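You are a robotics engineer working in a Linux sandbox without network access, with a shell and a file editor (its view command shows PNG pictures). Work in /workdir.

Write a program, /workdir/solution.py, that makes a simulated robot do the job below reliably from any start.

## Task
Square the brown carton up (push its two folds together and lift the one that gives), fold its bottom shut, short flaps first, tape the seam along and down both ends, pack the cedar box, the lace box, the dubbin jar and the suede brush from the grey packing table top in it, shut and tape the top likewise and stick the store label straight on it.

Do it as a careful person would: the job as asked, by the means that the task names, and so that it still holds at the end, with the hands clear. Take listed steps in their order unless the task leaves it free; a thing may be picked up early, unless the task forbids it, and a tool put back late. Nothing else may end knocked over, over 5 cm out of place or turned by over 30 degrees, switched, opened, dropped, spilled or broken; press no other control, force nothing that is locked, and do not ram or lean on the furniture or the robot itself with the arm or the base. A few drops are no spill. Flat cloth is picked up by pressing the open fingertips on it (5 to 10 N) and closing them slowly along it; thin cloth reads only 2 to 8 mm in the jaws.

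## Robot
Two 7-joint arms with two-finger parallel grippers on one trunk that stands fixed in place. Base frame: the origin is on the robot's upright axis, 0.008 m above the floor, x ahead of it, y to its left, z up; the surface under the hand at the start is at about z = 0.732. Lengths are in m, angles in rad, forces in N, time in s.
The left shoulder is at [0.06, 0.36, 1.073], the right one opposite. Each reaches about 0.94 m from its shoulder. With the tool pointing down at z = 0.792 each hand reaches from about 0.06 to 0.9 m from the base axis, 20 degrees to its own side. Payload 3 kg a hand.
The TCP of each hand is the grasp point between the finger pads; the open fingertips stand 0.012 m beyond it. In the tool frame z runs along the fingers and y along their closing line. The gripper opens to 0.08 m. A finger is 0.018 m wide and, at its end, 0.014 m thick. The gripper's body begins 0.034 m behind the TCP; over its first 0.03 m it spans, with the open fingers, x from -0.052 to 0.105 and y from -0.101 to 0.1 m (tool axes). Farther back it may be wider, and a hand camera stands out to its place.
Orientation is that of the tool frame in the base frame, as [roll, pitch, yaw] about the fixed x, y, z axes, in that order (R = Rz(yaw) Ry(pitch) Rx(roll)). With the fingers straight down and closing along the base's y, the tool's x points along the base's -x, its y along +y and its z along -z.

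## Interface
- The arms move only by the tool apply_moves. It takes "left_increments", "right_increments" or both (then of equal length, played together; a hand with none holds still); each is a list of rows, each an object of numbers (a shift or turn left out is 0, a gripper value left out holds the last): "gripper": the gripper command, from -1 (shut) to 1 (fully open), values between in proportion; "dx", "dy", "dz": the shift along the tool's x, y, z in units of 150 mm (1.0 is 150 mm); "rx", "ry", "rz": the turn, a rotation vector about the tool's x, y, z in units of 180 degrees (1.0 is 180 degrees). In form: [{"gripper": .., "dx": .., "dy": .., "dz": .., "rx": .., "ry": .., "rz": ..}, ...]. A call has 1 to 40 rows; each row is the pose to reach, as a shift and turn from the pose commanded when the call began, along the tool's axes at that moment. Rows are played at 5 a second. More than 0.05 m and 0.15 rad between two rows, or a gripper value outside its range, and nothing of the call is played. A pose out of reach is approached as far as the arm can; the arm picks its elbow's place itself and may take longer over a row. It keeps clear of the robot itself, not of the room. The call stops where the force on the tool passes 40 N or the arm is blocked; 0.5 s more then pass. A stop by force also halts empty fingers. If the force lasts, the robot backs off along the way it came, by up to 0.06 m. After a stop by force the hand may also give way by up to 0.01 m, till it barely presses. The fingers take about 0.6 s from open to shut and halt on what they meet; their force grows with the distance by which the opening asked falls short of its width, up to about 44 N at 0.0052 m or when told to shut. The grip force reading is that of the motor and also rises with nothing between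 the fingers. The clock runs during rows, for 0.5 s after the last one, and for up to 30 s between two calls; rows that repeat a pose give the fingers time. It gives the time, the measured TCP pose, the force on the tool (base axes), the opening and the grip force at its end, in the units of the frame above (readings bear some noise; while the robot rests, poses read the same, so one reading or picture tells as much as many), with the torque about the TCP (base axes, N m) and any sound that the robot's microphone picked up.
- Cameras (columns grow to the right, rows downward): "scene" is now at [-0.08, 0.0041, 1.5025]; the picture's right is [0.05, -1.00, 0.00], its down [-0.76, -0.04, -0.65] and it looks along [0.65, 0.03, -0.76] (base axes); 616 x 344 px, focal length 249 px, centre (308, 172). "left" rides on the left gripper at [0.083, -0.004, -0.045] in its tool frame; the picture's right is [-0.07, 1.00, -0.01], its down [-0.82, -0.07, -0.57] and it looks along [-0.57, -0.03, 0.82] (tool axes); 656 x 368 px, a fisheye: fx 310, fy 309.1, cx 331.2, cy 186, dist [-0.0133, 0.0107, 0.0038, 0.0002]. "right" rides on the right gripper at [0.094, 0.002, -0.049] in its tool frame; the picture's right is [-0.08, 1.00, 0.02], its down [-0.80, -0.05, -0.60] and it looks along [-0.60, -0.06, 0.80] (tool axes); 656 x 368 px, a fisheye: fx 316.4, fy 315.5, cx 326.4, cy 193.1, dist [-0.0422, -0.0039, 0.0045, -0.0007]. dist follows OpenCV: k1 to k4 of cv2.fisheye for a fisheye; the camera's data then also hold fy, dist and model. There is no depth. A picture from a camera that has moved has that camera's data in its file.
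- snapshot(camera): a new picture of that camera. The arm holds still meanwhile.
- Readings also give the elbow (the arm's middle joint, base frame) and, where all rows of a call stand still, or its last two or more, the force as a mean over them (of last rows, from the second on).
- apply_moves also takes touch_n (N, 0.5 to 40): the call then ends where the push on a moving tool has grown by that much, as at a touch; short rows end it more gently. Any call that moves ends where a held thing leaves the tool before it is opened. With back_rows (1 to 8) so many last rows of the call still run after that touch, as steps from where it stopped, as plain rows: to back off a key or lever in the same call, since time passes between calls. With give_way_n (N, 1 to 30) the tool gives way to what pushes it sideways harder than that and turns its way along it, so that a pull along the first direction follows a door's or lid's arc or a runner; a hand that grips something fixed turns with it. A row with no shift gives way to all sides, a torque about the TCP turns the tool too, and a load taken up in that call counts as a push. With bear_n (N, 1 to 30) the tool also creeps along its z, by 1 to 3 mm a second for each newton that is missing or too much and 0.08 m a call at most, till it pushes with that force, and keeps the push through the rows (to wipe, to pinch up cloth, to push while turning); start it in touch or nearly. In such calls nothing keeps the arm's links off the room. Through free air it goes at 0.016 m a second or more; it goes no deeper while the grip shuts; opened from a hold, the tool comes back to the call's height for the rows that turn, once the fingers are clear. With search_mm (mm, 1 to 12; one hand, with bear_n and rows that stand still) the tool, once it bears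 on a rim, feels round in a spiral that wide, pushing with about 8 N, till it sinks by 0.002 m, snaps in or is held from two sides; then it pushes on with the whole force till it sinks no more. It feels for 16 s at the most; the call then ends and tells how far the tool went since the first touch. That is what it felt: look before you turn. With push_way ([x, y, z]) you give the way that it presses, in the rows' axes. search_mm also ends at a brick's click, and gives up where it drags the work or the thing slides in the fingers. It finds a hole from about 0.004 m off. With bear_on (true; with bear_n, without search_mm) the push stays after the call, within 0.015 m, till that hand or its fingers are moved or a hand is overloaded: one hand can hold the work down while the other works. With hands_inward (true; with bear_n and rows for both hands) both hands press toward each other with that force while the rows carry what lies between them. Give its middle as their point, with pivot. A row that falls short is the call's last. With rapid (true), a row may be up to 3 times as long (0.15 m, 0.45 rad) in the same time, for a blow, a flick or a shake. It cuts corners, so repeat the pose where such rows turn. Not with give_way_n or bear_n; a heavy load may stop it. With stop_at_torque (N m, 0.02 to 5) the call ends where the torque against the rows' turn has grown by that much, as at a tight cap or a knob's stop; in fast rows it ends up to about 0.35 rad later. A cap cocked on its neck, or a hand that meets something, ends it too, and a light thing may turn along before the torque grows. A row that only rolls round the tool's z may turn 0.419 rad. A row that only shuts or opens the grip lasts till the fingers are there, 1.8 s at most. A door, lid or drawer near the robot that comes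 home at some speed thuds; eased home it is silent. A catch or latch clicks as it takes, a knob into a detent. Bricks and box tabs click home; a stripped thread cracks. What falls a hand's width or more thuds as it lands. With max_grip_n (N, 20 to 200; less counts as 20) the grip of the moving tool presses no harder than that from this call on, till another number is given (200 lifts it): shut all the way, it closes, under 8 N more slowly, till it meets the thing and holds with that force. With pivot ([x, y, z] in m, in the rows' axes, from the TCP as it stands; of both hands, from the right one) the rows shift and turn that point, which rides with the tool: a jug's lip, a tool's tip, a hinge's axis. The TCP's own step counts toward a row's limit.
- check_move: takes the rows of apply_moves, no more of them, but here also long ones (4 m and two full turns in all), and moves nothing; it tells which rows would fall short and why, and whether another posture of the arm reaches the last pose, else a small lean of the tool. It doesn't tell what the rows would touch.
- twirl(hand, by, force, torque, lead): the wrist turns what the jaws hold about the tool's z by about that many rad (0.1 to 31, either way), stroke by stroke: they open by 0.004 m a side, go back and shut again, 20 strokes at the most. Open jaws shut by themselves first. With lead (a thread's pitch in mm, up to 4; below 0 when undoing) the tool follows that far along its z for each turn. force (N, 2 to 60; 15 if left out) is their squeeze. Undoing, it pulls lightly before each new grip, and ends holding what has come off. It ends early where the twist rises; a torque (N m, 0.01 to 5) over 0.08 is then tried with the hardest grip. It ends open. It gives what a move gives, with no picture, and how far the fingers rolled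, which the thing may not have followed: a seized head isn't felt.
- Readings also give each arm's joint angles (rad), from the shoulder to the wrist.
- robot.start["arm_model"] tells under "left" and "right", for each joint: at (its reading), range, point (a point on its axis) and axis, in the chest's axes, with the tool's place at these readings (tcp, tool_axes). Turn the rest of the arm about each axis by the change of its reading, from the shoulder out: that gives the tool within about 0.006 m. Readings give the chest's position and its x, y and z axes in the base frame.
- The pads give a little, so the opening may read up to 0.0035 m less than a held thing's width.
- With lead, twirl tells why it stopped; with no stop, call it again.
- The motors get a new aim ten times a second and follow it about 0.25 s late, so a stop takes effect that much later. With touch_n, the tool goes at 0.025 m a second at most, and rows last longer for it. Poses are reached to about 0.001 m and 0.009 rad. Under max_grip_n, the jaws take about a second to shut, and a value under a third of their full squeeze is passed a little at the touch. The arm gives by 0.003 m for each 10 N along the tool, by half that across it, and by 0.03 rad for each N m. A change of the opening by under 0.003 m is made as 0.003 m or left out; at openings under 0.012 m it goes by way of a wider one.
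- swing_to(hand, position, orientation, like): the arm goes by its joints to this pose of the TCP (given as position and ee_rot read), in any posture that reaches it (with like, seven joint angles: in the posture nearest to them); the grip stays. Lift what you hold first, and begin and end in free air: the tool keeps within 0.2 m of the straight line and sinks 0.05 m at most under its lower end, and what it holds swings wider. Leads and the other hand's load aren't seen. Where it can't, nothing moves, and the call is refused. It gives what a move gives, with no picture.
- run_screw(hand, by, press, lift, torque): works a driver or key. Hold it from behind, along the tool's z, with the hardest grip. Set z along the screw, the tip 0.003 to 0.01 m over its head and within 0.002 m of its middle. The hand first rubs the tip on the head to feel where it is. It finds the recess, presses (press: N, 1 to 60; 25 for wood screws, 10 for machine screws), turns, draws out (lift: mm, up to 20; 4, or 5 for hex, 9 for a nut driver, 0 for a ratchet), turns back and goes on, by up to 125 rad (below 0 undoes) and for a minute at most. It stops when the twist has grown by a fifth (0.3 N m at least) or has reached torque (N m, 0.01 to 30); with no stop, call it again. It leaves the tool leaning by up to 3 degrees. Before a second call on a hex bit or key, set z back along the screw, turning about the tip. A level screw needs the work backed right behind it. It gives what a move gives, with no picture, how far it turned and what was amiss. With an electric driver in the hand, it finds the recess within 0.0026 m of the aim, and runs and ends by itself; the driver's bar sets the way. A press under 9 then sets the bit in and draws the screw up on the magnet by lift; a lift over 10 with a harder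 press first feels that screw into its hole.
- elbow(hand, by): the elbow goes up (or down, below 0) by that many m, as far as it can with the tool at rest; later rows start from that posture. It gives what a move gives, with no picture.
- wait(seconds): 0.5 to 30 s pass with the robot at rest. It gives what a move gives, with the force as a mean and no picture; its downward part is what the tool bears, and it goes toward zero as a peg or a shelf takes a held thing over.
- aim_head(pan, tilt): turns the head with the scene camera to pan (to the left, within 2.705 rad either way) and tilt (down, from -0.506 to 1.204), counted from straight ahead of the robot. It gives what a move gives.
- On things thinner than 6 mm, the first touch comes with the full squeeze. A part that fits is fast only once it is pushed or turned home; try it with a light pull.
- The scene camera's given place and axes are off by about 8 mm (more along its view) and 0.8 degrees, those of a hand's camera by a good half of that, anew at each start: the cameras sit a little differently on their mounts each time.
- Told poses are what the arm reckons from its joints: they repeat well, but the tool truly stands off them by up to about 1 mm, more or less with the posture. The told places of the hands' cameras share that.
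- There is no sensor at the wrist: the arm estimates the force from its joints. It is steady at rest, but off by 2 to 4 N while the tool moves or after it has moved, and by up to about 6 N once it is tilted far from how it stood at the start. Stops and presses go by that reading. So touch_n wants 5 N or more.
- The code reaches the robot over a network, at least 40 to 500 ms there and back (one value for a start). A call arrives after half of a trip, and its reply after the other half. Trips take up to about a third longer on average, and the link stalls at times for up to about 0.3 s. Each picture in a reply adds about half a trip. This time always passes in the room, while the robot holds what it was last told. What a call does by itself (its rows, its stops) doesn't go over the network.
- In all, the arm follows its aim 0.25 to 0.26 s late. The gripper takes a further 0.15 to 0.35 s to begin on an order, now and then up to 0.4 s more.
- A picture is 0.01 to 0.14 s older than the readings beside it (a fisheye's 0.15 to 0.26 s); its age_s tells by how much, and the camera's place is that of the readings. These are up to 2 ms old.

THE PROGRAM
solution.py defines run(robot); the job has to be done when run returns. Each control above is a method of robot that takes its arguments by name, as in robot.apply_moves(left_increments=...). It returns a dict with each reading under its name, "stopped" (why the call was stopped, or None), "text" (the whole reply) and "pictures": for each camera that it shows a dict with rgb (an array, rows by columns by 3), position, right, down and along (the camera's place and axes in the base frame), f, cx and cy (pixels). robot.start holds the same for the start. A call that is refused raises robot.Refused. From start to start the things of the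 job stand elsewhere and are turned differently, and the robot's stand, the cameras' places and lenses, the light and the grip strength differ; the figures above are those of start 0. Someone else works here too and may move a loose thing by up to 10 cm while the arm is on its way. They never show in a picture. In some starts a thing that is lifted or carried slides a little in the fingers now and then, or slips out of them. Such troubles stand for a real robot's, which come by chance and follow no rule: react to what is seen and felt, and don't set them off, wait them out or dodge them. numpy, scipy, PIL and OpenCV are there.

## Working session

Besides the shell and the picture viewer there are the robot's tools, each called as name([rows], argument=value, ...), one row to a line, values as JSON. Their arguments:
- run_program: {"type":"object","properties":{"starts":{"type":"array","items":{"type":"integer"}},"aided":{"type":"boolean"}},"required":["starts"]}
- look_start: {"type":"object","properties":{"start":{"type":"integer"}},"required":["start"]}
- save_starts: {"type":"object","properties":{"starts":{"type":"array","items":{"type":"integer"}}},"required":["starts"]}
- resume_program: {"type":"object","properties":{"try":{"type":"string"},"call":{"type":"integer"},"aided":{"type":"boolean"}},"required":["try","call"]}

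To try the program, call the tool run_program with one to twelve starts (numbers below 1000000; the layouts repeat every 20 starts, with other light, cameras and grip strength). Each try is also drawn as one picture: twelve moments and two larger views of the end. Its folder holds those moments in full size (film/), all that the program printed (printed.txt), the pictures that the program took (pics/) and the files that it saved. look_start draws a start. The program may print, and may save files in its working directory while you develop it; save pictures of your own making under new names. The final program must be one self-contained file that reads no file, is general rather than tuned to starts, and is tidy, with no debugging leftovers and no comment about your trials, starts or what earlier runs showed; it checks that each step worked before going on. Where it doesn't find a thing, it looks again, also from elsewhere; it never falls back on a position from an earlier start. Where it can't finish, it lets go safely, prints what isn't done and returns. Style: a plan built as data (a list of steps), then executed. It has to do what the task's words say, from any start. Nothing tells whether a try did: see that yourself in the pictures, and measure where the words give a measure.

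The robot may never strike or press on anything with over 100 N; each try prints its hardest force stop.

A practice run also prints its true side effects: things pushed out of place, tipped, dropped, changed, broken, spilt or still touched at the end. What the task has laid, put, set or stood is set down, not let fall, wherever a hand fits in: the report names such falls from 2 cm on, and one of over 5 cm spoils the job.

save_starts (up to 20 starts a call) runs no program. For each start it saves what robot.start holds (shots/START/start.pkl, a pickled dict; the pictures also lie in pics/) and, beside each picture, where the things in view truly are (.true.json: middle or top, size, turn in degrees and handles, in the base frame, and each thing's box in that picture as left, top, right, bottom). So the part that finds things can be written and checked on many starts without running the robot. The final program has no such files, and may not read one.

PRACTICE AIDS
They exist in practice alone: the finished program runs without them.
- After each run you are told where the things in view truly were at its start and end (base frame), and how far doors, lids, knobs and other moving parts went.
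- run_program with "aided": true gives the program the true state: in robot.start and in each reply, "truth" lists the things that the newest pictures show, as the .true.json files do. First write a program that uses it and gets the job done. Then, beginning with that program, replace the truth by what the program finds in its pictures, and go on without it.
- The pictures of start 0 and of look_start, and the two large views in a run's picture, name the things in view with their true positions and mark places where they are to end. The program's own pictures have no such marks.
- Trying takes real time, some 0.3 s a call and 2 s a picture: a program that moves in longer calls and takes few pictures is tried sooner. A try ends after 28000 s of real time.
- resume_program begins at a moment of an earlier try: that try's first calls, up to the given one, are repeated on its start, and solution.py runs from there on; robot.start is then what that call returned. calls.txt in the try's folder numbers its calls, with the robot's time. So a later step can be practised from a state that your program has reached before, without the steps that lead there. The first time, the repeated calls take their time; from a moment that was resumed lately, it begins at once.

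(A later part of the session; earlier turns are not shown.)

```bash
cd /workdir && cat src/52_gun.py
```

```text
# ---------------------------------------------------------------- the tape gun, however it lies

GUN_AXLE = np.array([0.036, 0.009, GUN_WIDTH / 2])
GUN_PARTS = {
    'roll': drum(0.055, 0.056, *GUN_AXLE[:2], foot=0.004),
    'handle': block(0.13, 0.022, 0.044, -0.088, GUN_HANDLE_Y, foot=0.014),
    'roller': drum(ROLLER_RADIUS, 0.056, *GUN_ROLLER[:2], foot=0.004),
    'plate': prism([(-0.044, -0.035, 0), (0.143, -0.056, 0), (0.15, -0.042, 0), (0.058, 0.029, 0), (-0.044, 0.019, 0)],
                   0.003 * Z),
}


@functools.lru_cache(None)
def gun_skin():
    """Points on the gun's coloured faces, their outward normals, and which are scarlet rather than orange."""
    grid = np.mgrid[-0.155:0.16:0.009, -0.067:0.07:0.009, 0.002:0.06:0.009].reshape(3, -1).T
    skin = []
    for normals, offsets in (planes_of(GUN_PARTS[part]) for part in ('roll', 'handle', 'roller')):
        heights = grid @ normals.T + offsets
        height, outward = heights.max(1, keepdims=True), normals[heights.argmax(1)]
        skin.append(np.hstack([grid - height * outward, outward])[np.abs(height[:, 0] + 0.001) < 0.0045])
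    skin = np.random.default_rng(0).permutation(np.vstack(skin))
    points, normals = np.hsplit(skin[clearance(skin[:, None, :3], [GUN_PARTS['plate']]) > 0.004], 2)
    return points, normals, (points[:, 0] < -0.021) | (np.linalg.norm((points - GUN_AXLE)[:, :2], axis=1) < 0.037)


def gun_likeness(views, axles, turns, count):
    """How well the views show the gun with its axle at each place and turned so, judged at so many points."""
    points, normals, scarlet = (part[:count] for part in gun_skin())
    axes = turns.inv().as_matrix()
    points, normals, total = axles[:, None] + (points - GUN_AXLE) @ axes, normals @ axes, 0
    for view in views:
        pixels = view.pixels(points)
        facing = np.maximum((unit(view.position - points) * normals).sum(-1), 0) * view.shows(pixels)
        red, orange = sample(view.tint('scarlet'), pixels), sample(view.tint('orange'), pixels)
        likeness = (facing * (np.where(scarlet, red, orange * (1 - red)) - 0.4)).mean(1)
        total += np.maximum(likeness, likeness / 4)      # something may hide the gun from this view
    return total


def find_fallen_gun(views, table):
    """The pose that looks most like the gun, bred from random ones with the handle on something scarlet; or None."""
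    random, brood, corners = np.random.default_rng(0), 600, corners_of(GUN_PARTS.values()) - GUN_AXLE
    handle = np.array([-0.1, GUN_HANDLE_Y, GUN_WIDTH / 2]) - GUN_AXLE

    def above_table(axles, turns):
        sunk = table.origin[2] - axles[:, 2] - (turns.as_matrix()[:, 2] @ corners.T).min(1)
        return axles + np.outer(np.maximum(sunk, 0), Z), turns

    spots = table.world(np.mgrid[-0.1:0.6:0.01, -0.65:0.65:0.01, 0.02:0.3:0.015].reshape(3, -1).T)
    redness = np.mean([tint_at([view], 'scarlet', spots) for view in views], axis=0) ** 6 + 1e-12
    turns = Rotation.from_euler('xyz', random.normal(size=(12 * brood, 3)) * (9, 0.4, 9))
    axles, turns = above_table(random.choice(spots, len(turns), p=redness / redness.sum()) - turns.apply(handle), turns)
    likeness = gun_likeness(views, axles, turns, 100)
    for spread in np.geomspace(1, 0.05, 20):
        parents = np.argsort(-likeness)[np.arange(brood) % int(120 * spread)]
        change = random.normal(size=(brood, 6)) * np.linspace(0, spread, brood)[:, None]
        quarter_turns = np.outer(random.integers(1, 4, brood) * (np.arange(brood) % 5 == 4), np.pi / 2 * unit(handle))
        axles, turns = above_table(axles[parents] + 0.02 * change[:, :3], turns[parents]
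                                   * Rotation.from_rotvec(change[:, 3:] * (0.6, 0.2, 0.2) + quarter_turns))
        likeness = gun_likeness(views, axles, turns, int(150 / spread ** 0.5))
    log('LIKE', likeness.max().round(3))  # DEV
    axle, R = axles[likeness.argmax()], turns[likeness.argmax()].as_matrix()
    return Pose(axle - R @ GUN_AXLE, R) if likeness.max() > 0.008 * len(views) else None


def handle_end(gun):
    return Place(gun.world([-0.135, GUN_HANDLE_Y, GUN_WIDTH / 2]) + 0.006 * abs(gun.R[2, 1]) * Z, heading(gun.R[:, 0]))


def choose_swing(gun, solids, side, margin=0.015):
    """The place of the handle's end, and the side and lean of a hand that has room to grip it; or None."""
    place, solids = handle_end(gun), solids + gun.put([GUN_PARTS['roll'], GUN_PARTS['plate']])
    return next(((place, side, lean) for lean in (0, -20, 20, -35, 35, 50)
                 if ease('right', at_handle_end(place, side, lean), solids) > margin), None)


def roll_tops(gun):
    """Places on the highest part of the roll."""
    eye = gun.world(GUN_AXLE) + 5 * Z
    rays = np.vstack([np.zeros(3), ring(0.038, 0, count=8)]) - 5 * Z
    depths = first_hit(gun.put([GUN_PARTS['roll']]), eye, eye + rays)
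    return [Place(eye + depth * ray, heading(gun.R[:, 0]))
            for ray, depth in zip(rays, depths) if depth < depths.min() + 0.002]


def choose_shove(gun, solids, will_do):
    """A hand, its pose on the gun's roll and a shift that drags the gun to a pose that will do; or None."""
    shape = gun.world(wireframe(list(GUN_PARTS.values())))
    for hand in ('right', 'left'):
        top = max(roll_tops(gun),
                  key=lambda top: min(ease(hand, dragging(top, dragging_hold(hand, top, solids)), solids), 0.008))
        way = choose_drag(hand, top, shape, solids, lambda shift: will_do(gun.moved(shift)))
        if way:
            return hand, dragging(top, way[1]), way[0]
    return None


def choose_tipping(gun, solids):
    """The same for a gun that stands on edge and has room to be tipped flat, right side up if it can be."""
    axle, top = gun.world(GUN_AXLE), roll_tops(gun)[0]
    pose = dragging(top, dragging_hold('right', top, solids))
    for aside in (-gun.R[:, 2], gun.R[:, 2]) if abs(gun.R[2, 2]) < 0.35 else ():
        shift = 0.08 * unit(aside * [1, 1, 0])
        tipped = (gun.world(wireframe(list(GUN_PARTS.values()))) - axle) @ rot(np.cross(Z, shift), 90).T + axle + shift
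        if min(clearance(tipped, solids), ease('right', pose, solids), ease('right', pose.moved(shift), solids)) > 0:
            return 'right', pose, shift
    return None
```

run_program(starts=[158,159,162,163,152,157,154,111,160,161,153,155], aided=true)

```text
start 158: the program ran to its end; ended at 1096 s after 508 calls; force stops 2, the hardest at 40 N; side effects: kit gun on the floor; picture: runs/116_start158/film.png
truly, at the start (base frame, m): brown carton middle [0.603, 0.359, 0.734], turned -67.0 degrees; cedar box middle [0.501, 0.753, 0.75], turned 26.0 degrees; brown carton inside top [0.562, 0.342, 0.81], turned -67.0 degrees; lace box middle [0.61, 0.561, 0.745], turned -102.0 degrees; dubbin jar middle [0.422, 0.525, 0.754], turned -81.0 degrees; suede brush middle [0.36, 0.639, 0.748], turned 148.0 degrees; store label middle [0.725, -0.202, 0.807], turned -43.0 degrees; red tape gun middle [0.625, 0.023, 0.761], turned -8.0 degrees; brown carton back bottom flap middle [0.579, 0.187, 0.743], turned to 0.0 degrees (shut 90.0, open 0.0); brown carton back wall middle [0.661, 0.221, 0.743], turned to 178.0 degrees (shut 90.0, open 0.0); brown carton left bottom flap middle [0.511, 0.359, 0.74], turned to 0.0 degrees (shut 90.0, open 0.0); brown carton front bottom flap middle [0.521, 0.325, 0.734], turned to 0.0 degrees (shut 90.0, open 0.0); brown carton left wall middle [0.589, 0.392, 0.74], turned to 2.0 degrees (shut 90.0, open 0.0); brown carton left top flap middle [0.668, 0.424, 0.74], turned to 0.0 degrees (shut 90.0, open 0.0); brown carton back top flap middle [0.743, 0.255, 0.743], turned to 0.0 degrees (shut 90.0, open 0.0); brown carton front top flap middle [0.685, 0.394, 0.734], turned to 0.0 degrees (shut 90.0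, open 0.0)
truly, at the end (base frame, m): brown carton middle [0.501, 0.155, 0.858], turned 12.0 degrees; cedar box middle [0.501, 0.753, 0.75], turned 26.0 degrees; brown carton inside top [0.486, 0.23, 0.903], turned 12.0 degrees; lace box middle [0.603, 0.585, 0.745], turned -105.0 degrees; dubbin jar middle [0.485, 0.573, 0.754], turned -92.0 degrees; suede brush middle [0.36, 0.639, 0.748], turned 148.0 degrees; store label middle [0.725, -0.202, 0.807], turned -43.0 degrees; brown carton back bottom flap middle [0.482, 0.277, 0.932], turned to 52.8 degrees (shut 90.0, open 0.0); brown carton back wall middle [0.476, 0.307, 0.858], turned to 92.6 degrees (shut 90.0, open 0.0); brown carton left bottom flap middle [0.417, 0.214, 0.906], turned to 88.8 degrees (shut 90.0, open 0.0); brown carton right bottom flap middle [0.561, 0.248, 0.906], turned to 88.8 degrees (shut 90.0, open 0.0); brown carton front bottom flap middle [0.495, 0.185, 0.932], turned to 53.0 degrees (shut 90.0, open 0.0); brown carton left wall middle [0.379, 0.208, 0.858], turned to 87.4 degrees (shut 90.0, open 0.0); brown carton right wall middle [0.598, 0.254, 0.858], turned to 87.4 degrees (shut 90.0, open 0.0)
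truly, parts that move: brown carton back bottom flap turns from 90 (shut) to 0 (open) degrees: 0 at the start, -2 to 90.3 on the way, 52.8 at the end; brown carton back wall turns from 90 (shut) to 0 (open) degrees: 178 at the start, 52.5 to 178 on the way, 92.6 at the end; brown carton left bottom flap turns from 90 (shut) to 0 (open) degrees: 0 at the start, 0 to 99.2 on the way, 88.8 at the end; brown carton front bottom flap turns from 90 (shut) to 0 (open) degrees: 0 at the start, -2.4 to 90.3 on the way, 53 at the end; brown carton left wall turns from 90 (shut) to 0 (open) degrees: 2 at the start, 2 to 127.5 on the way, 87.4 at the end; brown carton left top flap turns from 90 (shut) to 0 (open) degrees: 0 at the start, 0 to 0 on the way, -0 at the end; brown carton back top flap turns from 90 (shut) to 0 (open) degrees: 0 at the start, 0 to 1.8 on the way, 1.8 at the end; brown carton front top flap turns from 90 (shut) to 0 (open) degrees: 0 at the start, -1.2 to 7 on the way, -1 at the end
Trying to make room on the table: stopped in row 1 (left hand): the force on the tool passed its limit at 40 N (the readings are from after the stop); the commanded pose is now the measured one
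0 stopped in row 25 (right hand): the force on the tool passed its limit at 40 N (the readin
drop 0 mode 0 recovered in 325
1 the right hand is empty
1 the right hand is empty
1 the tape gun is nowhere to be seen
drop 1 mode 1 NOT recovered
The carton is packed, taped and labelled.

start 159: the program ran to its end; ended at 967 s after 502 calls; force stops 0; side effects: none; picture: runs/116_start159/film.png
truly, at the start (base frame, m): brown carton middle [0.515, -0.057, 0.733], turned -128.0 degrees; cedar box middle [0.574, 0.293, 0.749], turned -7.0 degrees; brown carton inside top [0.48, -0.029, 0.81], turned -128.0 degrees; lace box middle [0.488, 0.208, 0.744], turned 69.0 degrees; dubbin jar middle [0.722, 0.308, 0.753], turned -48.0 degrees; suede brush middle [0.718, 0.129, 0.747], turned 91.0 degrees; store label middle [0.46, -0.544, 0.806], turned -97.0 degrees; brown carton front top flap middle [0.585, -0.112, 0.733], turned to 0.0 degrees (shut 90.0, open 0.0); brown carton left top flap middle [0.603, -0.082, 0.739], turned to 0.0 degrees (shut 90.0, open 0.0); brown carton back top flap middle [0.492, -0.229, 0.742], turned to 0.0 degrees (shut 90.0, open 0.0); leaflet middle [0.89, -0.165, 0.864], turned -91.0 degrees; red tape gun middle [0.474, -0.357, 0.76], turned -14.0 degrees; brown carton left wall middle [0.537, -0.029, 0.739], turned to 2.0 degrees (shut 90.0, open 0.0); brown carton back wall middle [0.422, -0.174, 0.742], turned to 178.0 degrees (shut 90.0, open 0.0); brown carton left bottom flap middle [0.47, 0.023, 0.739], turned to 0.0 degrees (shut 90.0, open 0.0); brown carton front bottom flap middle [0.445, -0.002, 0.733], turned to 0.0 degrees (shut 90.0, open 0.0)
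truly, at the end (base frame, m): brown carton middle [0.501, 0.028, 0.858], turned 7.0 degrees; cedar box middle [0.62, 0.337, 0.749], turned 48.0 degrees; brown carton inside top [0.491, 0.104, 0.902], turned 7.0 degrees; lace box middle [0.442, 0.376, 0.744], turned 78.0 degrees; dubbin jar middle [0.722, 0.308, 0.753], turned -48.0 degrees; suede brush middle [0.771, 0.385, 0.747], turned 138.0 degrees; store label middle [0.46, -0.544, 0.806], turned -97.0 degrees; label feeder middle [0.497, -0.548, 0.769], turned -97.0 degrees; brown carton back bottom flap middle [0.493, 0.143, 0.908], turned to 90.3 degrees (shut 90.0, open 0.0); brown carton back wall middle [0.488, 0.181, 0.858], turned to 92.6 degrees (shut 90.0, open 0.0); red tape gun middle [0.488, -0.304, 0.758], turned 66.0 degrees
truly, parts that move: brown carton front top flap turns from 90 (shut) to 0 (open) degrees: 0 at the start, -1.3 to 6.3 on the way, -1.3 at the end; brown carton left top flap turns from 90 (shut) to 0 (open) degrees: 0 at the start, 0 to 0 on the way, 0 at the end; brown carton back top flap turns from 90 (shut) to 0 (open) degrees: 0 at the start, -0.9 to 1.5 on the way, 1.5 at the end; brown carton left wall turns from 90 (shut) to 0 (open) degrees: 2 at the start, 2 to 127.2 on the way, 87.4 at the end; brown carton back wall turns from 90 (shut) to 0 (open) degrees: 178 at the start, 52.8 to 178 on the way, 92.6 at the end; brown carton left bottom flap turns from 90 (shut) to 0 (open) degrees: 0 at the start, 0 to 95.6 on the way, 90 at the end; brown carton front bottom flap turns from 90 (shut) to 0 (open) degrees: 0 at the start, -2.5 to 90.3 on the way, 90.3 at the end; brown carton right wall turns from 90 (shut) to 0 (open) degrees: 2 at the start, 2 to 127.2 on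 the way, 87.4 at the end
drop 0 mode 3 recovered in 80
drop 1 mode 0 recovered in 85
drop 2 mode 1 recovered in 92
3 stopped in row 13 (right hand): the arm was blocked (forearm on something outside); the co
3 stopped in row 13 (right hand): the arm was blocked; the commanded pose is now the measure
3 the right hand is empty
drop 3 mode 2 NOT recovered
The carton is packed, taped and labelled.

start 162: the program ran to its end; ended at 802 s after 415 calls; force stops 1, the hardest at 40 N; side effects: kit carton back bottom is still touched; kit carton front bottom is still touched; picture: runs/116_start162/film.png
truly, at the start (base frame, m): brown carton middle [0.48, 0.045, 0.747], turned -123.0 degrees; cedar box middle [0.675, 0.282, 0.764], turned -102.0 degrees; brown carton inside top [0.442, 0.069, 0.824], turned -123.0 degrees; lace box middle [0.53, 0.223, 0.759], turned 180.0 degrees; dubbin jar middle [0.372, 0.351, 0.768], turned 45.0 degrees; suede brush middle [0.531, 0.36, 0.762], turned 37.0 degrees; store label middle [0.42, -0.533, 0.821], turned -97.0 degrees; leaflet middle [0.757, -0.115, 0.878], turned -107.0 degrees; brown carton back top flap middle [0.472, -0.129, 0.757], turned to 0.0 degrees (shut 90.0, open 0.0); brown carton front top flap middle [0.554, -0.004, 0.747], turned to 0.0 degrees (shut 90.0, open 0.0); brown carton left top flap middle [0.57, 0.028, 0.754], turned to 0.0 degrees (shut 90.0, open 0.0); brown carton back wall middle [0.398, -0.081, 0.757], turned to 178.0 degrees (shut 90.0, open 0.0); brown carton left bottom flap middle [0.428, 0.121, 0.754], turned to 0.0 degrees (shut 90.0, open 0.0); brown carton left wall middle [0.499, 0.074, 0.754], turned to 2.0 degrees (shut 90.0, open 0.0); red tape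 gun middle [0.412, -0.326, 0.775], turned -23.0 degrees; brown carton front bottom flap middle [0.405, 0.093, 0.747], turned to 0.0 degrees (shut 90.0, open 0.0)
truly, at the end (base frame, m): brown carton middle [0.504, 0.042, 0.872], turned 10.0 degrees; cedar box middle [0.425, 0.451, 0.764], turned -158.0 degrees; brown carton inside top [0.491, 0.117, 0.917], turned 10.0 degrees; lace box middle [0.683, 0.415, 0.759], turned 172.0 degrees; dubbin jar middle [0.372, 0.351, 0.768], turned 45.0 degrees; suede brush middle [0.559, 0.393, 0.762], turned 82.0 degrees; store label middle [0.42, -0.533, 0.821], turned -97.0 degrees; brown carton left bottom flap middle [0.422, 0.104, 0.919], turned to 89.6 degrees (shut 90.0, open 0.0); brown carton front bottom flap middle [0.497, 0.079, 0.924], turned to 87.9 degrees (shut 90.0, open 0.0); brown carton back bottom flap middle [0.491, 0.156, 0.924], turned to 88.2 degrees (shut 90.0, open 0.0); brown carton left wall middle [0.384, 0.099, 0.872], turned to 87.4 degrees (shut 90.0, open 0.0); brown carton back wall middle [0.484, 0.194, 0.872], turned to 92.6 degrees (shut 90.0, open 0.0); brown carton right bottom flap middle [0.567, 0.132, 0.919], turned to 89.7 degrees (shut 90.0, open 0.0); brown carton left top flap middle [0.384, 0.099, 0.787], turned to -0.0 degrees (shut 90.0, open 0.0); brown carton front top flap middle [0.504, 0.043, 0.783], turned to 2.0 degrees (shut 90.0, open 0.0); brown carton right wall middle [0.604, 0.137, 0.872], turned to 87.4 degrees (shut 90.0, open 0.0)
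truly, parts that move: brown carton back top flap turns from 90 (shut) to 0 (open) degrees: 0 at the start, 0 to 1.9 on the way, 0.4 at the end; brown carton front top flap turns from 90 (shut) to 0 (open) degrees: 0 at the start, -0.8 to 4.9 on the way, 2 at the end; brown carton left top flap turns from 90 (shut) to 0 (open) degrees: 0 at the start, 0 to 0 on the way, -0 at the end; brown carton back wall turns from 90 (shut) to 0 (open) degrees: 178 at the start, 52.8 to 178 on the way, 92.6 at the end; brown carton left bottom flap turns from 90 (shut) to 0 (open) degrees: 0 at the start, 0 to 99.1 on the way, 89.6 at the end; brown carton left wall turns from 90 (shut) to 0 (open) degrees: 2 at the start, 2 to 127.2 on the way, 87.4 at the end; brown carton front bottom flap turns from 90 (shut) to 0 (open) degrees: 0 at the start, -2.3 to 90.3 on the way, 87.9 at the end; brown carton right top flap turns from 90 (shut) to 0 (open) degrees: -0 at the start, -0 to -0 on the way, 0 at the end
0 the right hand is empty
drop 0 mode 3 recovered in 166
drop 1 mode 0 recovered in 179
exp ended: stopped in row 3 (left hand): the force on the tool passed its limit at 40 N (the readings are from after the stop); the commanded pose is now the measured one
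The carton is packed, taped and labelled.

start 163: the program ran to its end; ended at 241 s after 144 calls; force stops 1, the hardest at 40 N; side effects: kit carton back bottom is still touched; kit carton front bottom is still touched; picture: runs/116_start163/film.png
truly, at the start (base frame, m): cedar box middle [0.641, 0.515, 0.763], turned -10.0 degrees; brown carton inside top [0.641, 0.315, 0.823], turned -173.0 degrees; lace box middle [0.527, 0.458, 0.758], turned -99.0 degrees; dubbin jar middle [0.558, 0.667, 0.767], turned 76.0 degrees; suede brush middle [0.43, 0.589, 0.761], turned -93.0 degrees; store label middle [0.671, -0.254, 0.82], turned -76.0 degrees; brown carton right bottom flap middle [0.453, 0.332, 0.749], turned to -0.0 degrees (shut 90.0, open 0.0); brown carton back bottom flap middle [0.487, 0.34, 0.756], turned to 0.0 degrees (shut 90.0, open 0.0); brown carton right top flap middle [0.473, 0.164, 0.749], turned to -0.0 degrees (shut 90.0, open 0.0); brown carton back top flap middle [0.508, 0.164, 0.756], turned to 0.0 degrees (shut 90.0, open 0.0); brown carton right wall middle [0.463, 0.248, 0.749], turned to 2.0 degrees (shut 90.0, open 0.0); brown carton back wall middle [0.498, 0.252, 0.756], turned to 178.0 degrees (shut 90.0, open 0.0); red tape gun middle [0.643, -0.103, 0.774], turned 24.0 degrees; brown carton front bottom flap middle [0.636, 0.358, 0.747], turned to 0.0 degrees (shut 90.0, open 0.0); brown carton front top flap middle [0.657, 0.182, 0.747], turned to 0.0 degrees (shut 90.0, open 0.0); brown carton left bottom flap middle [0.671, 0.359, 0.753], turned to 0.0 degrees (shut 90.0, open 0.0)
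truly, at the end (base frame, m): brown carton middle [0.514, 0.093, 0.871], turned 10.0 degrees; cedar box middle [0.641, 0.515, 0.763], turned -10.0 degrees; brown carton inside top [0.5, 0.169, 0.916], turned 10.0 degrees; lace box middle [0.527, 0.458, 0.758], turned -99.0 degrees; dubbin jar middle [0.558, 0.667, 0.767], turned 76.0 degrees; suede brush middle [0.43, 0.589, 0.761], turned -93.0 degrees; store label middle [0.671, -0.254, 0.82], turned -76.0 degrees; brown carton left bottom flap middle [0.431, 0.154, 0.918], turned to 89.6 degrees (shut 90.0, open 0.0); red tape gun middle [0.643, -0.101, 0.774], turned 24.0 degrees; brown carton front bottom flap middle [0.507, 0.131, 0.923], turned to 88.0 degrees (shut 90.0, open 0.0); brown carton back bottom flap middle [0.5, 0.208, 0.923], turned to 88.1 degrees (shut 90.0, open 0.0); brown carton left wall middle [0.393, 0.149, 0.871], turned to 87.4 degrees (shut 90.0, open 0.0); brown carton back wall middle [0.493, 0.245, 0.871], turned to 92.6 degrees (shut 90.0, open 0.0); brown carton right bottom flap middle [0.576, 0.184, 0.918], turned to 89.6 degrees (shut 90.0, open 0.0); label feeder middle [0.708, -0.245, 0.782], turned -76.0 degrees; brown carton left top flap middle [0.393, 0.149, 0.787], turned to 0.0 degrees (shut 90.0, open 0.0)
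truly, parts that move: brown carton right bottom flap turns from 90 (shut) to 0 (open) degrees: -0 at the start, -0.1 to 96.9 on the way, 89.6 at the end; brown carton back bottom flap turns from 90 (shut) to 0 (open) degrees: 0 at the start, -1.9 to 90.3 on the way, 88.1 at the end; brown carton right top flap turns from 90 (shut) to 0 (open) degrees: -0 at the start, -0.1 to -0 on the way, -0.1 at the end; brown carton back top flap turns from 90 (shut) to 0 (open) degrees: 0 at the start, -0.1 to 1 on the way, 0.1 at the end; brown carton right wall turns from 90 (shut) to 0 (open) degrees: 2 at the start, 2 to 127.3 on the way, 87.4 at the end; brown carton back wall turns from 90 (shut) to 0 (open) degrees: 178 at the start, 52.7 to 178 on the way, 92.6 at the end; brown carton front bottom flap turns from 90 (shut) to 0 (open) degrees: 0 at the start, -2.4 to 90.3 on the way, 88 at the end; brown carton front top flap turns from 90 (shut) to 0 (open) degrees: 0 at the start, 0 to 7 on the way, 2.2 at the end
exp ended: stopped in row 7 (right hand): the force on the tool passed its limit at 40 N (the readings are from after the stop); the commanded pose is now the measured one
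The carton is packed, taped and labelled.

start 152: the program ran to its end; ended at 1533 s after 628 calls; force stops 0; side effects: none; picture: runs/116_start152/film.png
truly, at the start (base frame, m): brown carton middle [0.719, 0.135, 0.744], turned -95.0 degrees; cedar box middle [0.681, 0.476, 0.76], turned 164.0 degrees; brown carton inside top [0.675, 0.139, 0.82], turned -95.0 degrees; lace box middle [0.671, 0.33, 0.755], turned -168.0 degrees; dubbin jar middle [0.519, 0.325, 0.764], turned 5.0 degrees; suede brush middle [0.545, 0.449, 0.758], turned -54.0 degrees; store label middle [0.863, -0.385, 0.817], turned -73.0 degrees; brown carton back bottom flap middle [0.619, -0.007, 0.753], turned to 0.0 degrees (shut 90.0, open 0.0); brown carton back wall middle [0.707, -0.014, 0.753], turned to 178.0 degrees (shut 90.0, open 0.0); brown carton front bottom flap middle [0.631, 0.142, 0.744], turned to 0.0 degrees (shut 90.0, open 0.0); brown carton back top flap middle [0.796, -0.021, 0.753], turned to 0.0 degrees (shut 90.0, open 0.0); red tape gun middle [0.781, -0.235, 0.771], turned 31.0 degrees; brown carton left bottom flap middle [0.638, 0.177, 0.75], turned to 0.0 degrees (shut 90.0, open 0.0); brown carton left wall middle [0.722, 0.17, 0.75], turned to 2.0 degrees (shut 90.0, open 0.0); brown carton front top flap middle [0.808, 0.128, 0.744], turned to 0.0 degrees (shut 90.0, open 0.0); brown carton left top flap middle [0.807, 0.163, 0.75], turned to 0.0 degrees (shut 90.0, open 0.0)
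truly, at the end (base frame, m): brown carton middle [0.619, 0.023, 0.868], turned 7.0 degrees; cedar box middle [0.681, 0.476, 0.76], turned 164.0 degrees; brown carton inside top [0.61, 0.099, 0.913], turned 7.0 degrees; lace box middle [0.671, 0.33, 0.755], turned -168.0 degrees; dubbin jar middle [0.519, 0.325, 0.764], turned 5.0 degrees; suede brush middle [0.545, 0.449, 0.758], turned -54.0 degrees; store label middle [0.863, -0.385, 0.817], turned -73.0 degrees; red tape gun middle [0.784, -0.233, 0.771], turned 31.0 degrees; label feeder middle [0.9, -0.374, 0.779], turned -73.0 degrees; brown carton front bottom flap middle [0.614, 0.061, 0.919], turned to 89.9 degrees (shut 90.0, open 0.0); brown carton right bottom flap middle [0.686, 0.11, 0.915], turned to 89.7 degrees (shut 90.0, open 0.0); brown carton right wall middle [0.724, 0.113, 0.868], turned to 87.4 degrees (shut 90.0, open 0.0); store box lid middle [1.143, -0.3, 0.868], turned -78.0 degrees; brown carton front top flap middle [0.619, 0.022, 0.78], turned to -1.3 degrees (shut 90.0, open 0.0); brown carton left bottom flap middle [0.54, 0.09, 0.915], turned to 89.7 degrees (shut 90.0, open 0.0); brown carton back bottom flap middle [0.612, 0.138, 0.919], turned to 89.9 degrees (shut 90.0, open 0.0)
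truly, parts that move: brown carton back bottom flap turns from 90 (shut) to 0 (open) degrees: 0 at the start, -2.2 to 90.3 on the way, 89.9 at the end; brown carton back wall turns from 90 (shut) to 0 (open) degrees: 178 at the start, 52.7 to 178 on the way, 92.6 at the end; brown carton front bottom flap turns from 90 (shut) to 0 (open) degrees: 0 at the start, -2.4 to 90.3 on the way, 89.9 at the end; brown carton back top flap turns from 90 (shut) to 0 (open) degrees: 0 at the start, -0.3 to 2.4 on the way, 1.6 at the end; brown carton left bottom flap turns from 90 (shut) to 0 (open) degrees: 0 at the start, 0 to 98.8 on the way, 89.7 at the end; brown carton left wall turns from 90 (shut) to 0 (open) degrees: 2 at the start, 2 to 127.3 on the way, 87.4 at the end; brown carton front top flap turns from 90 (shut) to 0 (open) degrees: 0 at the start, -8.4 to 6.9 on the way, -1.3 at the end; brown carton left top flap turns from 90 (shut) to 0 (open) degrees: 0 at the start, 0 to 0 on the way, 0 at the end
drop 0 mode 2 recovered in 342
drop 1 mode 3 recovered in 273
drop 2 mode 0 recovered in 85
3 stopped in row 13 (right hand): the arm was blocked (forearm on something outside); the co
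3 stopped in row 4 (right hand): the arm was blocked (forearm on something outside); the com
drop 3 mode 1 recovered in 333
The carton is packed, taped and labelled.

start 157: the program ran to its end; ended at 591 s after 309 calls; force stops 0; side effects: kit gun on the floor; picture: runs/116_start157/film.png
truly, at the start (base frame, m): brown carton middle [0.483, 0.14, 0.742], turned -59.0 degrees; cedar box middle [0.546, 0.498, 0.758], turned 119.0 degrees; brown carton inside top [0.445, 0.117, 0.818], turned -59.0 degrees; lace box middle [0.603, 0.29, 0.753], turned -81.0 degrees; dubbin jar middle [0.379, 0.342, 0.762], turned -137.0 degrees; suede brush middle [0.295, 0.463, 0.756], turned -48.0 degrees; store label middle [0.609, -0.397, 0.815], turned -50.0 degrees; brown carton back bottom flap middle [0.483, -0.035, 0.751], turned to 0.0 degrees (shut 90.0, open 0.0); brown carton back wall middle [0.559, 0.011, 0.751], turned to 178.0 degrees (shut 90.0, open 0.0); red tape gun middle [0.541, -0.203, 0.769], turned 4.0 degrees; brown carton front bottom flap middle [0.406, 0.094, 0.742], turned to 0.0 degrees (shut 90.0, open 0.0); brown carton back top flap middle [0.636, 0.056, 0.751], turned to 0.0 degrees (shut 90.0, open 0.0); brown carton left bottom flap middle [0.392, 0.127, 0.748], turned to 0.0 degrees (shut 90.0, open 0.0); brown carton left wall middle [0.465, 0.17, 0.748], turned to 2.0 degrees (shut 90.0, open 0.0); brown carton front top flap middle [0.559, 0.185, 0.742], turned to 0.0 degrees (shut 90.0, open 0.0); brown carton left top flap middle [0.538, 0.213, 0.748], turned to 0.0 degrees (shut 90.0, open 0.0)
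truly, at the end (base frame, m): brown carton middle [0.5, 0.031, 0.866], turned 4.0 degrees; cedar box middle [0.546, 0.498, 0.758], turned 119.0 degrees; brown carton inside top [0.495, 0.107, 0.911], turned 4.0 degrees; lace box middle [0.424, 0.55, 0.753], turned -79.0 degrees; dubbin jar middle [0.427, 0.429, 0.762], turned -119.0 degrees; suede brush middle [0.315, 0.471, 0.756], turned -19.0 degrees; store label middle [0.609, -0.397, 0.815], turned -50.0 degrees; brown carton back bottom flap middle [0.499, 0.146, 0.917], turned to 89.8 degrees (shut 90.0, open 0.0); brown carton back wall middle [0.496, 0.185, 0.866], turned to 92.6 degrees (shut 90.0, open 0.0); brown carton left bottom flap middle [0.425, 0.101, 0.913], turned to 89.7 degrees (shut 90.0, open 0.0)
truly, parts that move: brown carton back bottom flap turns from 90 (shut) to 0 (open) degrees: 0 at the start, -1.9 to 90.3 on the way, 89.8 at the end; brown carton back wall turns from 90 (shut) to 0 (open) degrees: 178 at the start, 52.5 to 178 on the way, 92.6 at the end; brown carton front bottom flap turns from 90 (shut) to 0 (open) degrees: 0 at the start, -2.3 to 90.3 on the way, 90 at the end; brown carton back top flap turns from 90 (shut) to 0 (open) degrees: 0 at the start, -0.3 to 0.7 on the way, 0.5 at the end; brown carton left bottom flap turns from 90 (shut) to 0 (open) degrees: 0 at the start, 0 to 97.2 on the way, 89.7 at the end; brown carton left wall turns from 90 (shut) to 0 (open) degrees: 2 at the start, 2 to 127.5 on the way, 87.4 at the end; brown carton front top flap turns from 90 (shut) to 0 (open) degrees: 0 at the start, -0.1 to 7.3 on the way, -0.1 at the end; brown carton left top flap turns from 90 (shut) to 0 (open) degrees: 0 at the start, 0 to 0 on the way, 0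 at the end
0 the tape gun is nowhere to be seen
0 the tape gun is nowhere to be seen
0 the tape gun is nowhere to be seen
drop 0 mode 3 NOT recovered
The carton is packed, taped and labelled.

start 154: the program ran to its end; ended at 1051 s after 504 calls; force stops 1, the hardest at 40 N; side effects: none; picture: runs/116_start154/film.png
truly, at the start (base frame, m): brown carton middle [0.674, 0.003, 0.739], turned -76.0 degrees; cedar box middle [0.731, 0.35, 0.755], turned 171.0 degrees; brown carton inside top [0.631, -0.008, 0.815], turned -76.0 degrees; lace box middle [0.766, 0.243, 0.75], turned 123.0 degrees; dubbin jar middle [0.424, 0.098, 0.759], turned -125.0 degrees; suede brush middle [0.583, 0.23, 0.753], turned -171.0 degrees; store label middle [0.383, -0.528, 0.812], turned -118.0 degrees; red tape gun middle [0.549, -0.37, 0.766], turned -45.0 degrees; brown carton back bottom flap middle [0.624, -0.164, 0.748], turned to 0.0 degrees (shut 90.0, open 0.0); brown carton back wall middle [0.71, -0.142, 0.748], turned to 178.0 degrees (shut 90.0, open 0.0); brown carton front bottom flap middle [0.588, -0.018, 0.739], turned to 0.0 degrees (shut 90.0, open 0.0); brown carton left bottom flap middle [0.583, 0.017, 0.745], turned to 0.0 degrees (shut 90.0, open 0.0); label feeder middle [0.417, -0.546, 0.774], turned -118.0 degrees; brown carton left wall middle [0.666, 0.037, 0.745], turned to 2.0 degrees (shut 90.0, open 0.0); brown carton back top flap middle [0.797, -0.121, 0.748], turned to 0.0 degrees (shut 90.0, open 0.0); brown carton left top flap middle [0.748, 0.058, 0.745], turned to 0.0 degrees (shut 90.0, open 0.0)
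truly, at the end (base frame, m): brown carton middle [0.541, -0.005, 0.863], turned 3.0 degrees; cedar box middle [0.731, 0.35, 0.755], turned 171.0 degrees; brown carton inside top [0.537, 0.071, 0.908], turned 3.0 degrees; lace box middle [0.627, 0.369, 0.75], turned 87.0 degrees; dubbin jar middle [0.43, 0.44, 0.759], turned -106.0 degrees; suede brush middle [0.463, 0.337, 0.753], turned -123.0 degrees; store label middle [0.383, -0.528, 0.812], turned -118.0 degrees; red tape gun middle [0.556, -0.376, 0.766], turned -45.0 degrees; label feeder middle [0.417, -0.546, 0.774], turned -118.0 degrees; store box lid middle [0.871, -0.551, 0.863], turned -92.0 degrees; brown carton front bottom flap middle [0.539, 0.025, 0.937], turned to 53.0 degrees (shut 90.0, open 0.0); brown carton back bottom flap middle [0.541, 0.118, 0.937], turned to 52.9 degrees (shut 90.0, open 0.0)
truly, parts that move: brown carton back bottom flap turns from 90 (shut) to 0 (open) degrees: 0 at the start, -2 to 90.3 on the way, 52.9 at the end; brown carton back wall turns from 90 (shut) to 0 (open) degrees: 178 at the start, 52.4 to 178 on the way, 92.5 at the end; brown carton front bottom flap turns from 90 (shut) to 0 (open) degrees: 0 at the start, -2.4 to 90.3 on the way, 53 at the end; brown carton left bottom flap turns from 90 (shut) to 0 (open) degrees: 0 at the start, 0 to 98.9 on the way, 88.8 at the end; brown carton left wall turns from 90 (shut) to 0 (open) degrees: 2 at the start, 2 to 127.6 on the way, 87.5 at the end; brown carton back top flap turns from 90 (shut) to 0 (open) degrees: 0 at the start, -0.1 to 1.3 on the way, 0.8 at the end; brown carton left top flap turns from 90 (shut) to 0 (open) degrees: 0 at the start, 0 to 0 on the way, -0 at the end; brown carton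 right bottom flap turns from 90 (shut) to 0 (open) degrees: -0 at the start, -0 to 96.3 on the way, 88.8 at the end
drop 0 mode 3 recovered in 22
drop 1 mode 0 recovered in 166
drop 2 mode 1 recovered in 120
3 stopped in row 4 (right hand): the force on the tool passed its limit at 40 N (the reading
drop 3 mode 2 recovered in 173
The carton is packed, taped and labelled.

start 111: the program ran to its end; ended at 1081 s after 451 calls; force stops 0; side effects: none; picture: runs/116_start111/film.png
truly, at the start (base frame, m): brown carton middle [0.45, 0.145, 0.746], turned -98.0 degrees; cedar box middle [0.512, 0.431, 0.762], turned -165.0 degrees; brown carton inside top [0.406, 0.151, 0.823], turned -98.0 degrees; lace box middle [0.611, 0.337, 0.757], turned 40.0 degrees; dubbin jar middle [0.468, 0.33, 0.767], turned -58.0 degrees; suede brush middle [0.721, 0.472, 0.76], turned -84.0 degrees; store label middle [0.523, -0.374, 0.819], turned -116.0 degrees; brown carton back top flap middle [0.518, -0.016, 0.755], turned to 0.0 degrees (shut 90.0, open 0.0); brown carton back wall middle [0.43, -0.004, 0.755], turned to 178.0 degrees (shut 90.0, open 0.0); brown carton back bottom flap middle [0.342, 0.009, 0.755], turned to 0.0 degrees (shut 90.0, open 0.0); brown carton front top flap middle [0.538, 0.132, 0.746], turned to 0.0 degrees (shut 90.0, open 0.0); brown carton left top flap middle [0.539, 0.168, 0.753], turned to 0.0 degrees (shut 90.0, open 0.0); brown carton left wall middle [0.455, 0.18, 0.753], turned to 2.0 degrees (shut 90.0, open 0.0); brown carton front bottom flap middle [0.363, 0.157, 0.746], turned to 0.0 degrees (shut 90.0, open 0.0); brown carton left bottom flap middle [0.371, 0.191, 0.753], turned to 0.0 degrees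 (shut 90.0, open 0.0); red tape gun middle [0.551, -0.207, 0.773], turned -17.0 degrees
truly, at the end (base frame, m): brown carton middle [0.507, -0.193, 0.871], turned -24.0 degrees; cedar box middle [0.512, 0.431, 0.762], turned -165.0 degrees; brown carton inside top [0.538, -0.122, 0.915], turned -24.0 degrees; lace box middle [0.626, 0.338, 0.757], turned 59.0 degrees; dubbin jar middle [0.468, 0.33, 0.767], turned -58.0 degrees; suede brush middle [0.648, 0.496, 0.76], turned -90.0 degrees; store label middle [0.523, -0.374, 0.819], turned -116.0 degrees; brown carton front bottom flap middle [0.519, -0.165, 0.945], turned to 52.8 degrees (shut 90.0, open 0.0); label feeder middle [0.557, -0.39, 0.782], turned -116.0 degrees; brown carton left bottom flap middle [0.473, -0.096, 0.918], turned to 88.8 degrees (shut 90.0, open 0.0)
truly, parts that move: brown carton back top flap turns from 90 (shut) to 0 (open) degrees: 0 at the start, -0.4 to 2 on the way, -0.1 at the end; brown carton back wall turns from 90 (shut) to 0 (open) degrees: 178 at the start, 52.9 to 178 on the way, 92.6 at the end; brown carton back bottom flap turns from 90 (shut) to 0 (open) degrees: 0 at the start, -1.9 to 90.3 on the way, 52.9 at the end; brown carton front top flap turns from 90 (shut) to 0 (open) degrees: 0 at the start, 0 to 7 on the way, 1.6 at the end; brown carton left top flap turns from 90 (shut) to 0 (open) degrees: 0 at the start, 0 to 0 on the way, 0 at the end; brown carton left wall turns from 90 (shut) to 0 (open) degrees: 2 at the start, 2 to 127.1 on the way, 87.4 at the end; brown carton front bottom flap turns from 90 (shut) to 0 (open) degrees: 0 at the start, -2.3 to 90.3 on the way, 52.8 at the end; brown carton left bottom flap turns from 90 (shut) to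 0 (open) degrees: 0 at the start, 0 to 96.8 on the way, 88.8 at the end
0 the tape gun does not lie as it should
0 the tape gun does not lie as it should
0 the hands have no room at the fallen tape gun
drop 0 mode 2 NOT recovered
The carton is packed, taped and labelled.

start 160: the program ran to its end; ended at 927 s after 410 calls; force stops 0; side effects: none; picture: runs/116_start160/film.png
truly, at the start (base frame, m): brown carton middle [0.487, 0.106, 0.734], turned -2.0 degrees; cedar box middle [0.541, 0.416, 0.75], turned -110.0 degrees; brown carton inside top [0.485, 0.061, 0.81], turned -2.0 degrees; lace box middle [0.725, 0.322, 0.745], turned -136.0 degrees; dubbin jar middle [0.53, 0.291, 0.754], turned -115.0 degrees; suede brush middle [0.418, 0.425, 0.748], turned 98.0 degrees; store label middle [0.503, -0.375, 0.807], turned -97.0 degrees; red tape gun middle [0.563, -0.223, 0.761], turned -9.0 degrees; brown carton back bottom flap middle [0.633, 0.01, 0.743], turned to 0.0 degrees (shut 90.0, open 0.0); brown carton back wall middle [0.636, 0.099, 0.743], turned to 178.0 degrees (shut 90.0, open 0.0); brown carton front bottom flap middle [0.483, 0.017, 0.734], turned to 0.0 degrees (shut 90.0, open 0.0); brown carton left top flap middle [0.455, 0.192, 0.74], turned to 0.0 degrees (shut 90.0, open 0.0); leaflet middle [0.913, 0.034, 0.864], turned -94.0 degrees; store box lid middle [0.846, -0.39, 0.858], turned -98.0 degrees; brown carton front top flap middle [0.49, 0.194, 0.734], turned to 0.0 degrees (shut 90.0, open 0.0); label feeder middle [0.54, -0.38, 0.769], turned -97.0 degrees
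truly, at the end (base frame, m): brown carton middle [0.551, -0.004, 0.858], turned 6.0 degrees; cedar box middle [0.539, 0.471, 0.75], turned -95.0 degrees; brown carton inside top [0.542, 0.072, 0.903], turned 6.0 degrees; lace box middle [0.692, 0.38, 0.745], turned 176.0 degrees; dubbin jar middle [0.642, 0.484, 0.754], turned -108.0 degrees; suede brush middle [0.418, 0.425, 0.748], turned 98.0 degrees; store label middle [0.503, -0.375, 0.807], turned -97.0 degrees; label feeder middle [0.54, -0.38, 0.769], turned -97.0 degrees; brown carton back bottom flap middle [0.544, 0.119, 0.932], turned to 52.9 degrees (shut 90.0, open 0.0)
truly, parts that move: brown carton back bottom flap turns from 90 (shut) to 0 (open) degrees: 0 at the start, -1.9 to 90.3 on the way, 52.9 at the end; brown carton back wall turns from 90 (shut) to 0 (open) degrees: 178 at the start, 52.2 to 178 on the way, 92.5 at the end; brown carton front bottom flap turns from 90 (shut) to 0 (open) degrees: 0 at the start, -2.3 to 90.3 on the way, 52.9 at the end; brown carton left top flap turns from 90 (shut) to 0 (open) degrees: 0 at the start, 0 to 0.4 on the way, 0.3 at the end; brown carton front top flap turns from 90 (shut) to 0 (open) degrees: 0 at the start, 0 to 6.2 on the way, 1.4 at the end; brown carton left bottom flap turns from 90 (shut) to 0 (open) degrees: 0 at the start, 0 to 97.6 on the way, 88.8 at the end; brown carton right bottom flap turns from 90 (shut) to 0 (open) degrees: -0 at the start, -0.1 to 97.3 on the way, 88.8 at the end; brown carton back top flap turns from 90 (shut) to 0 (open) degrees: 0 at the start, -0.2 to 1.2 on the way, 0.9 at the end
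Trying to make room on the table: the left hand is empty
Trying to make room on the table: the left hand is empty
0 the hands have no room at the fallen tape gun
0 the hands have no room at the fallen tape gun
0 the hands have no room at the fallen tape gun
drop 0 mode 2 NOT recovered
The carton is packed, taped and labelled.

start 161: the program ran to its end; ended at 802 s after 352 calls; force stops 0; side effects: none; picture: runs/116_start161/film.png
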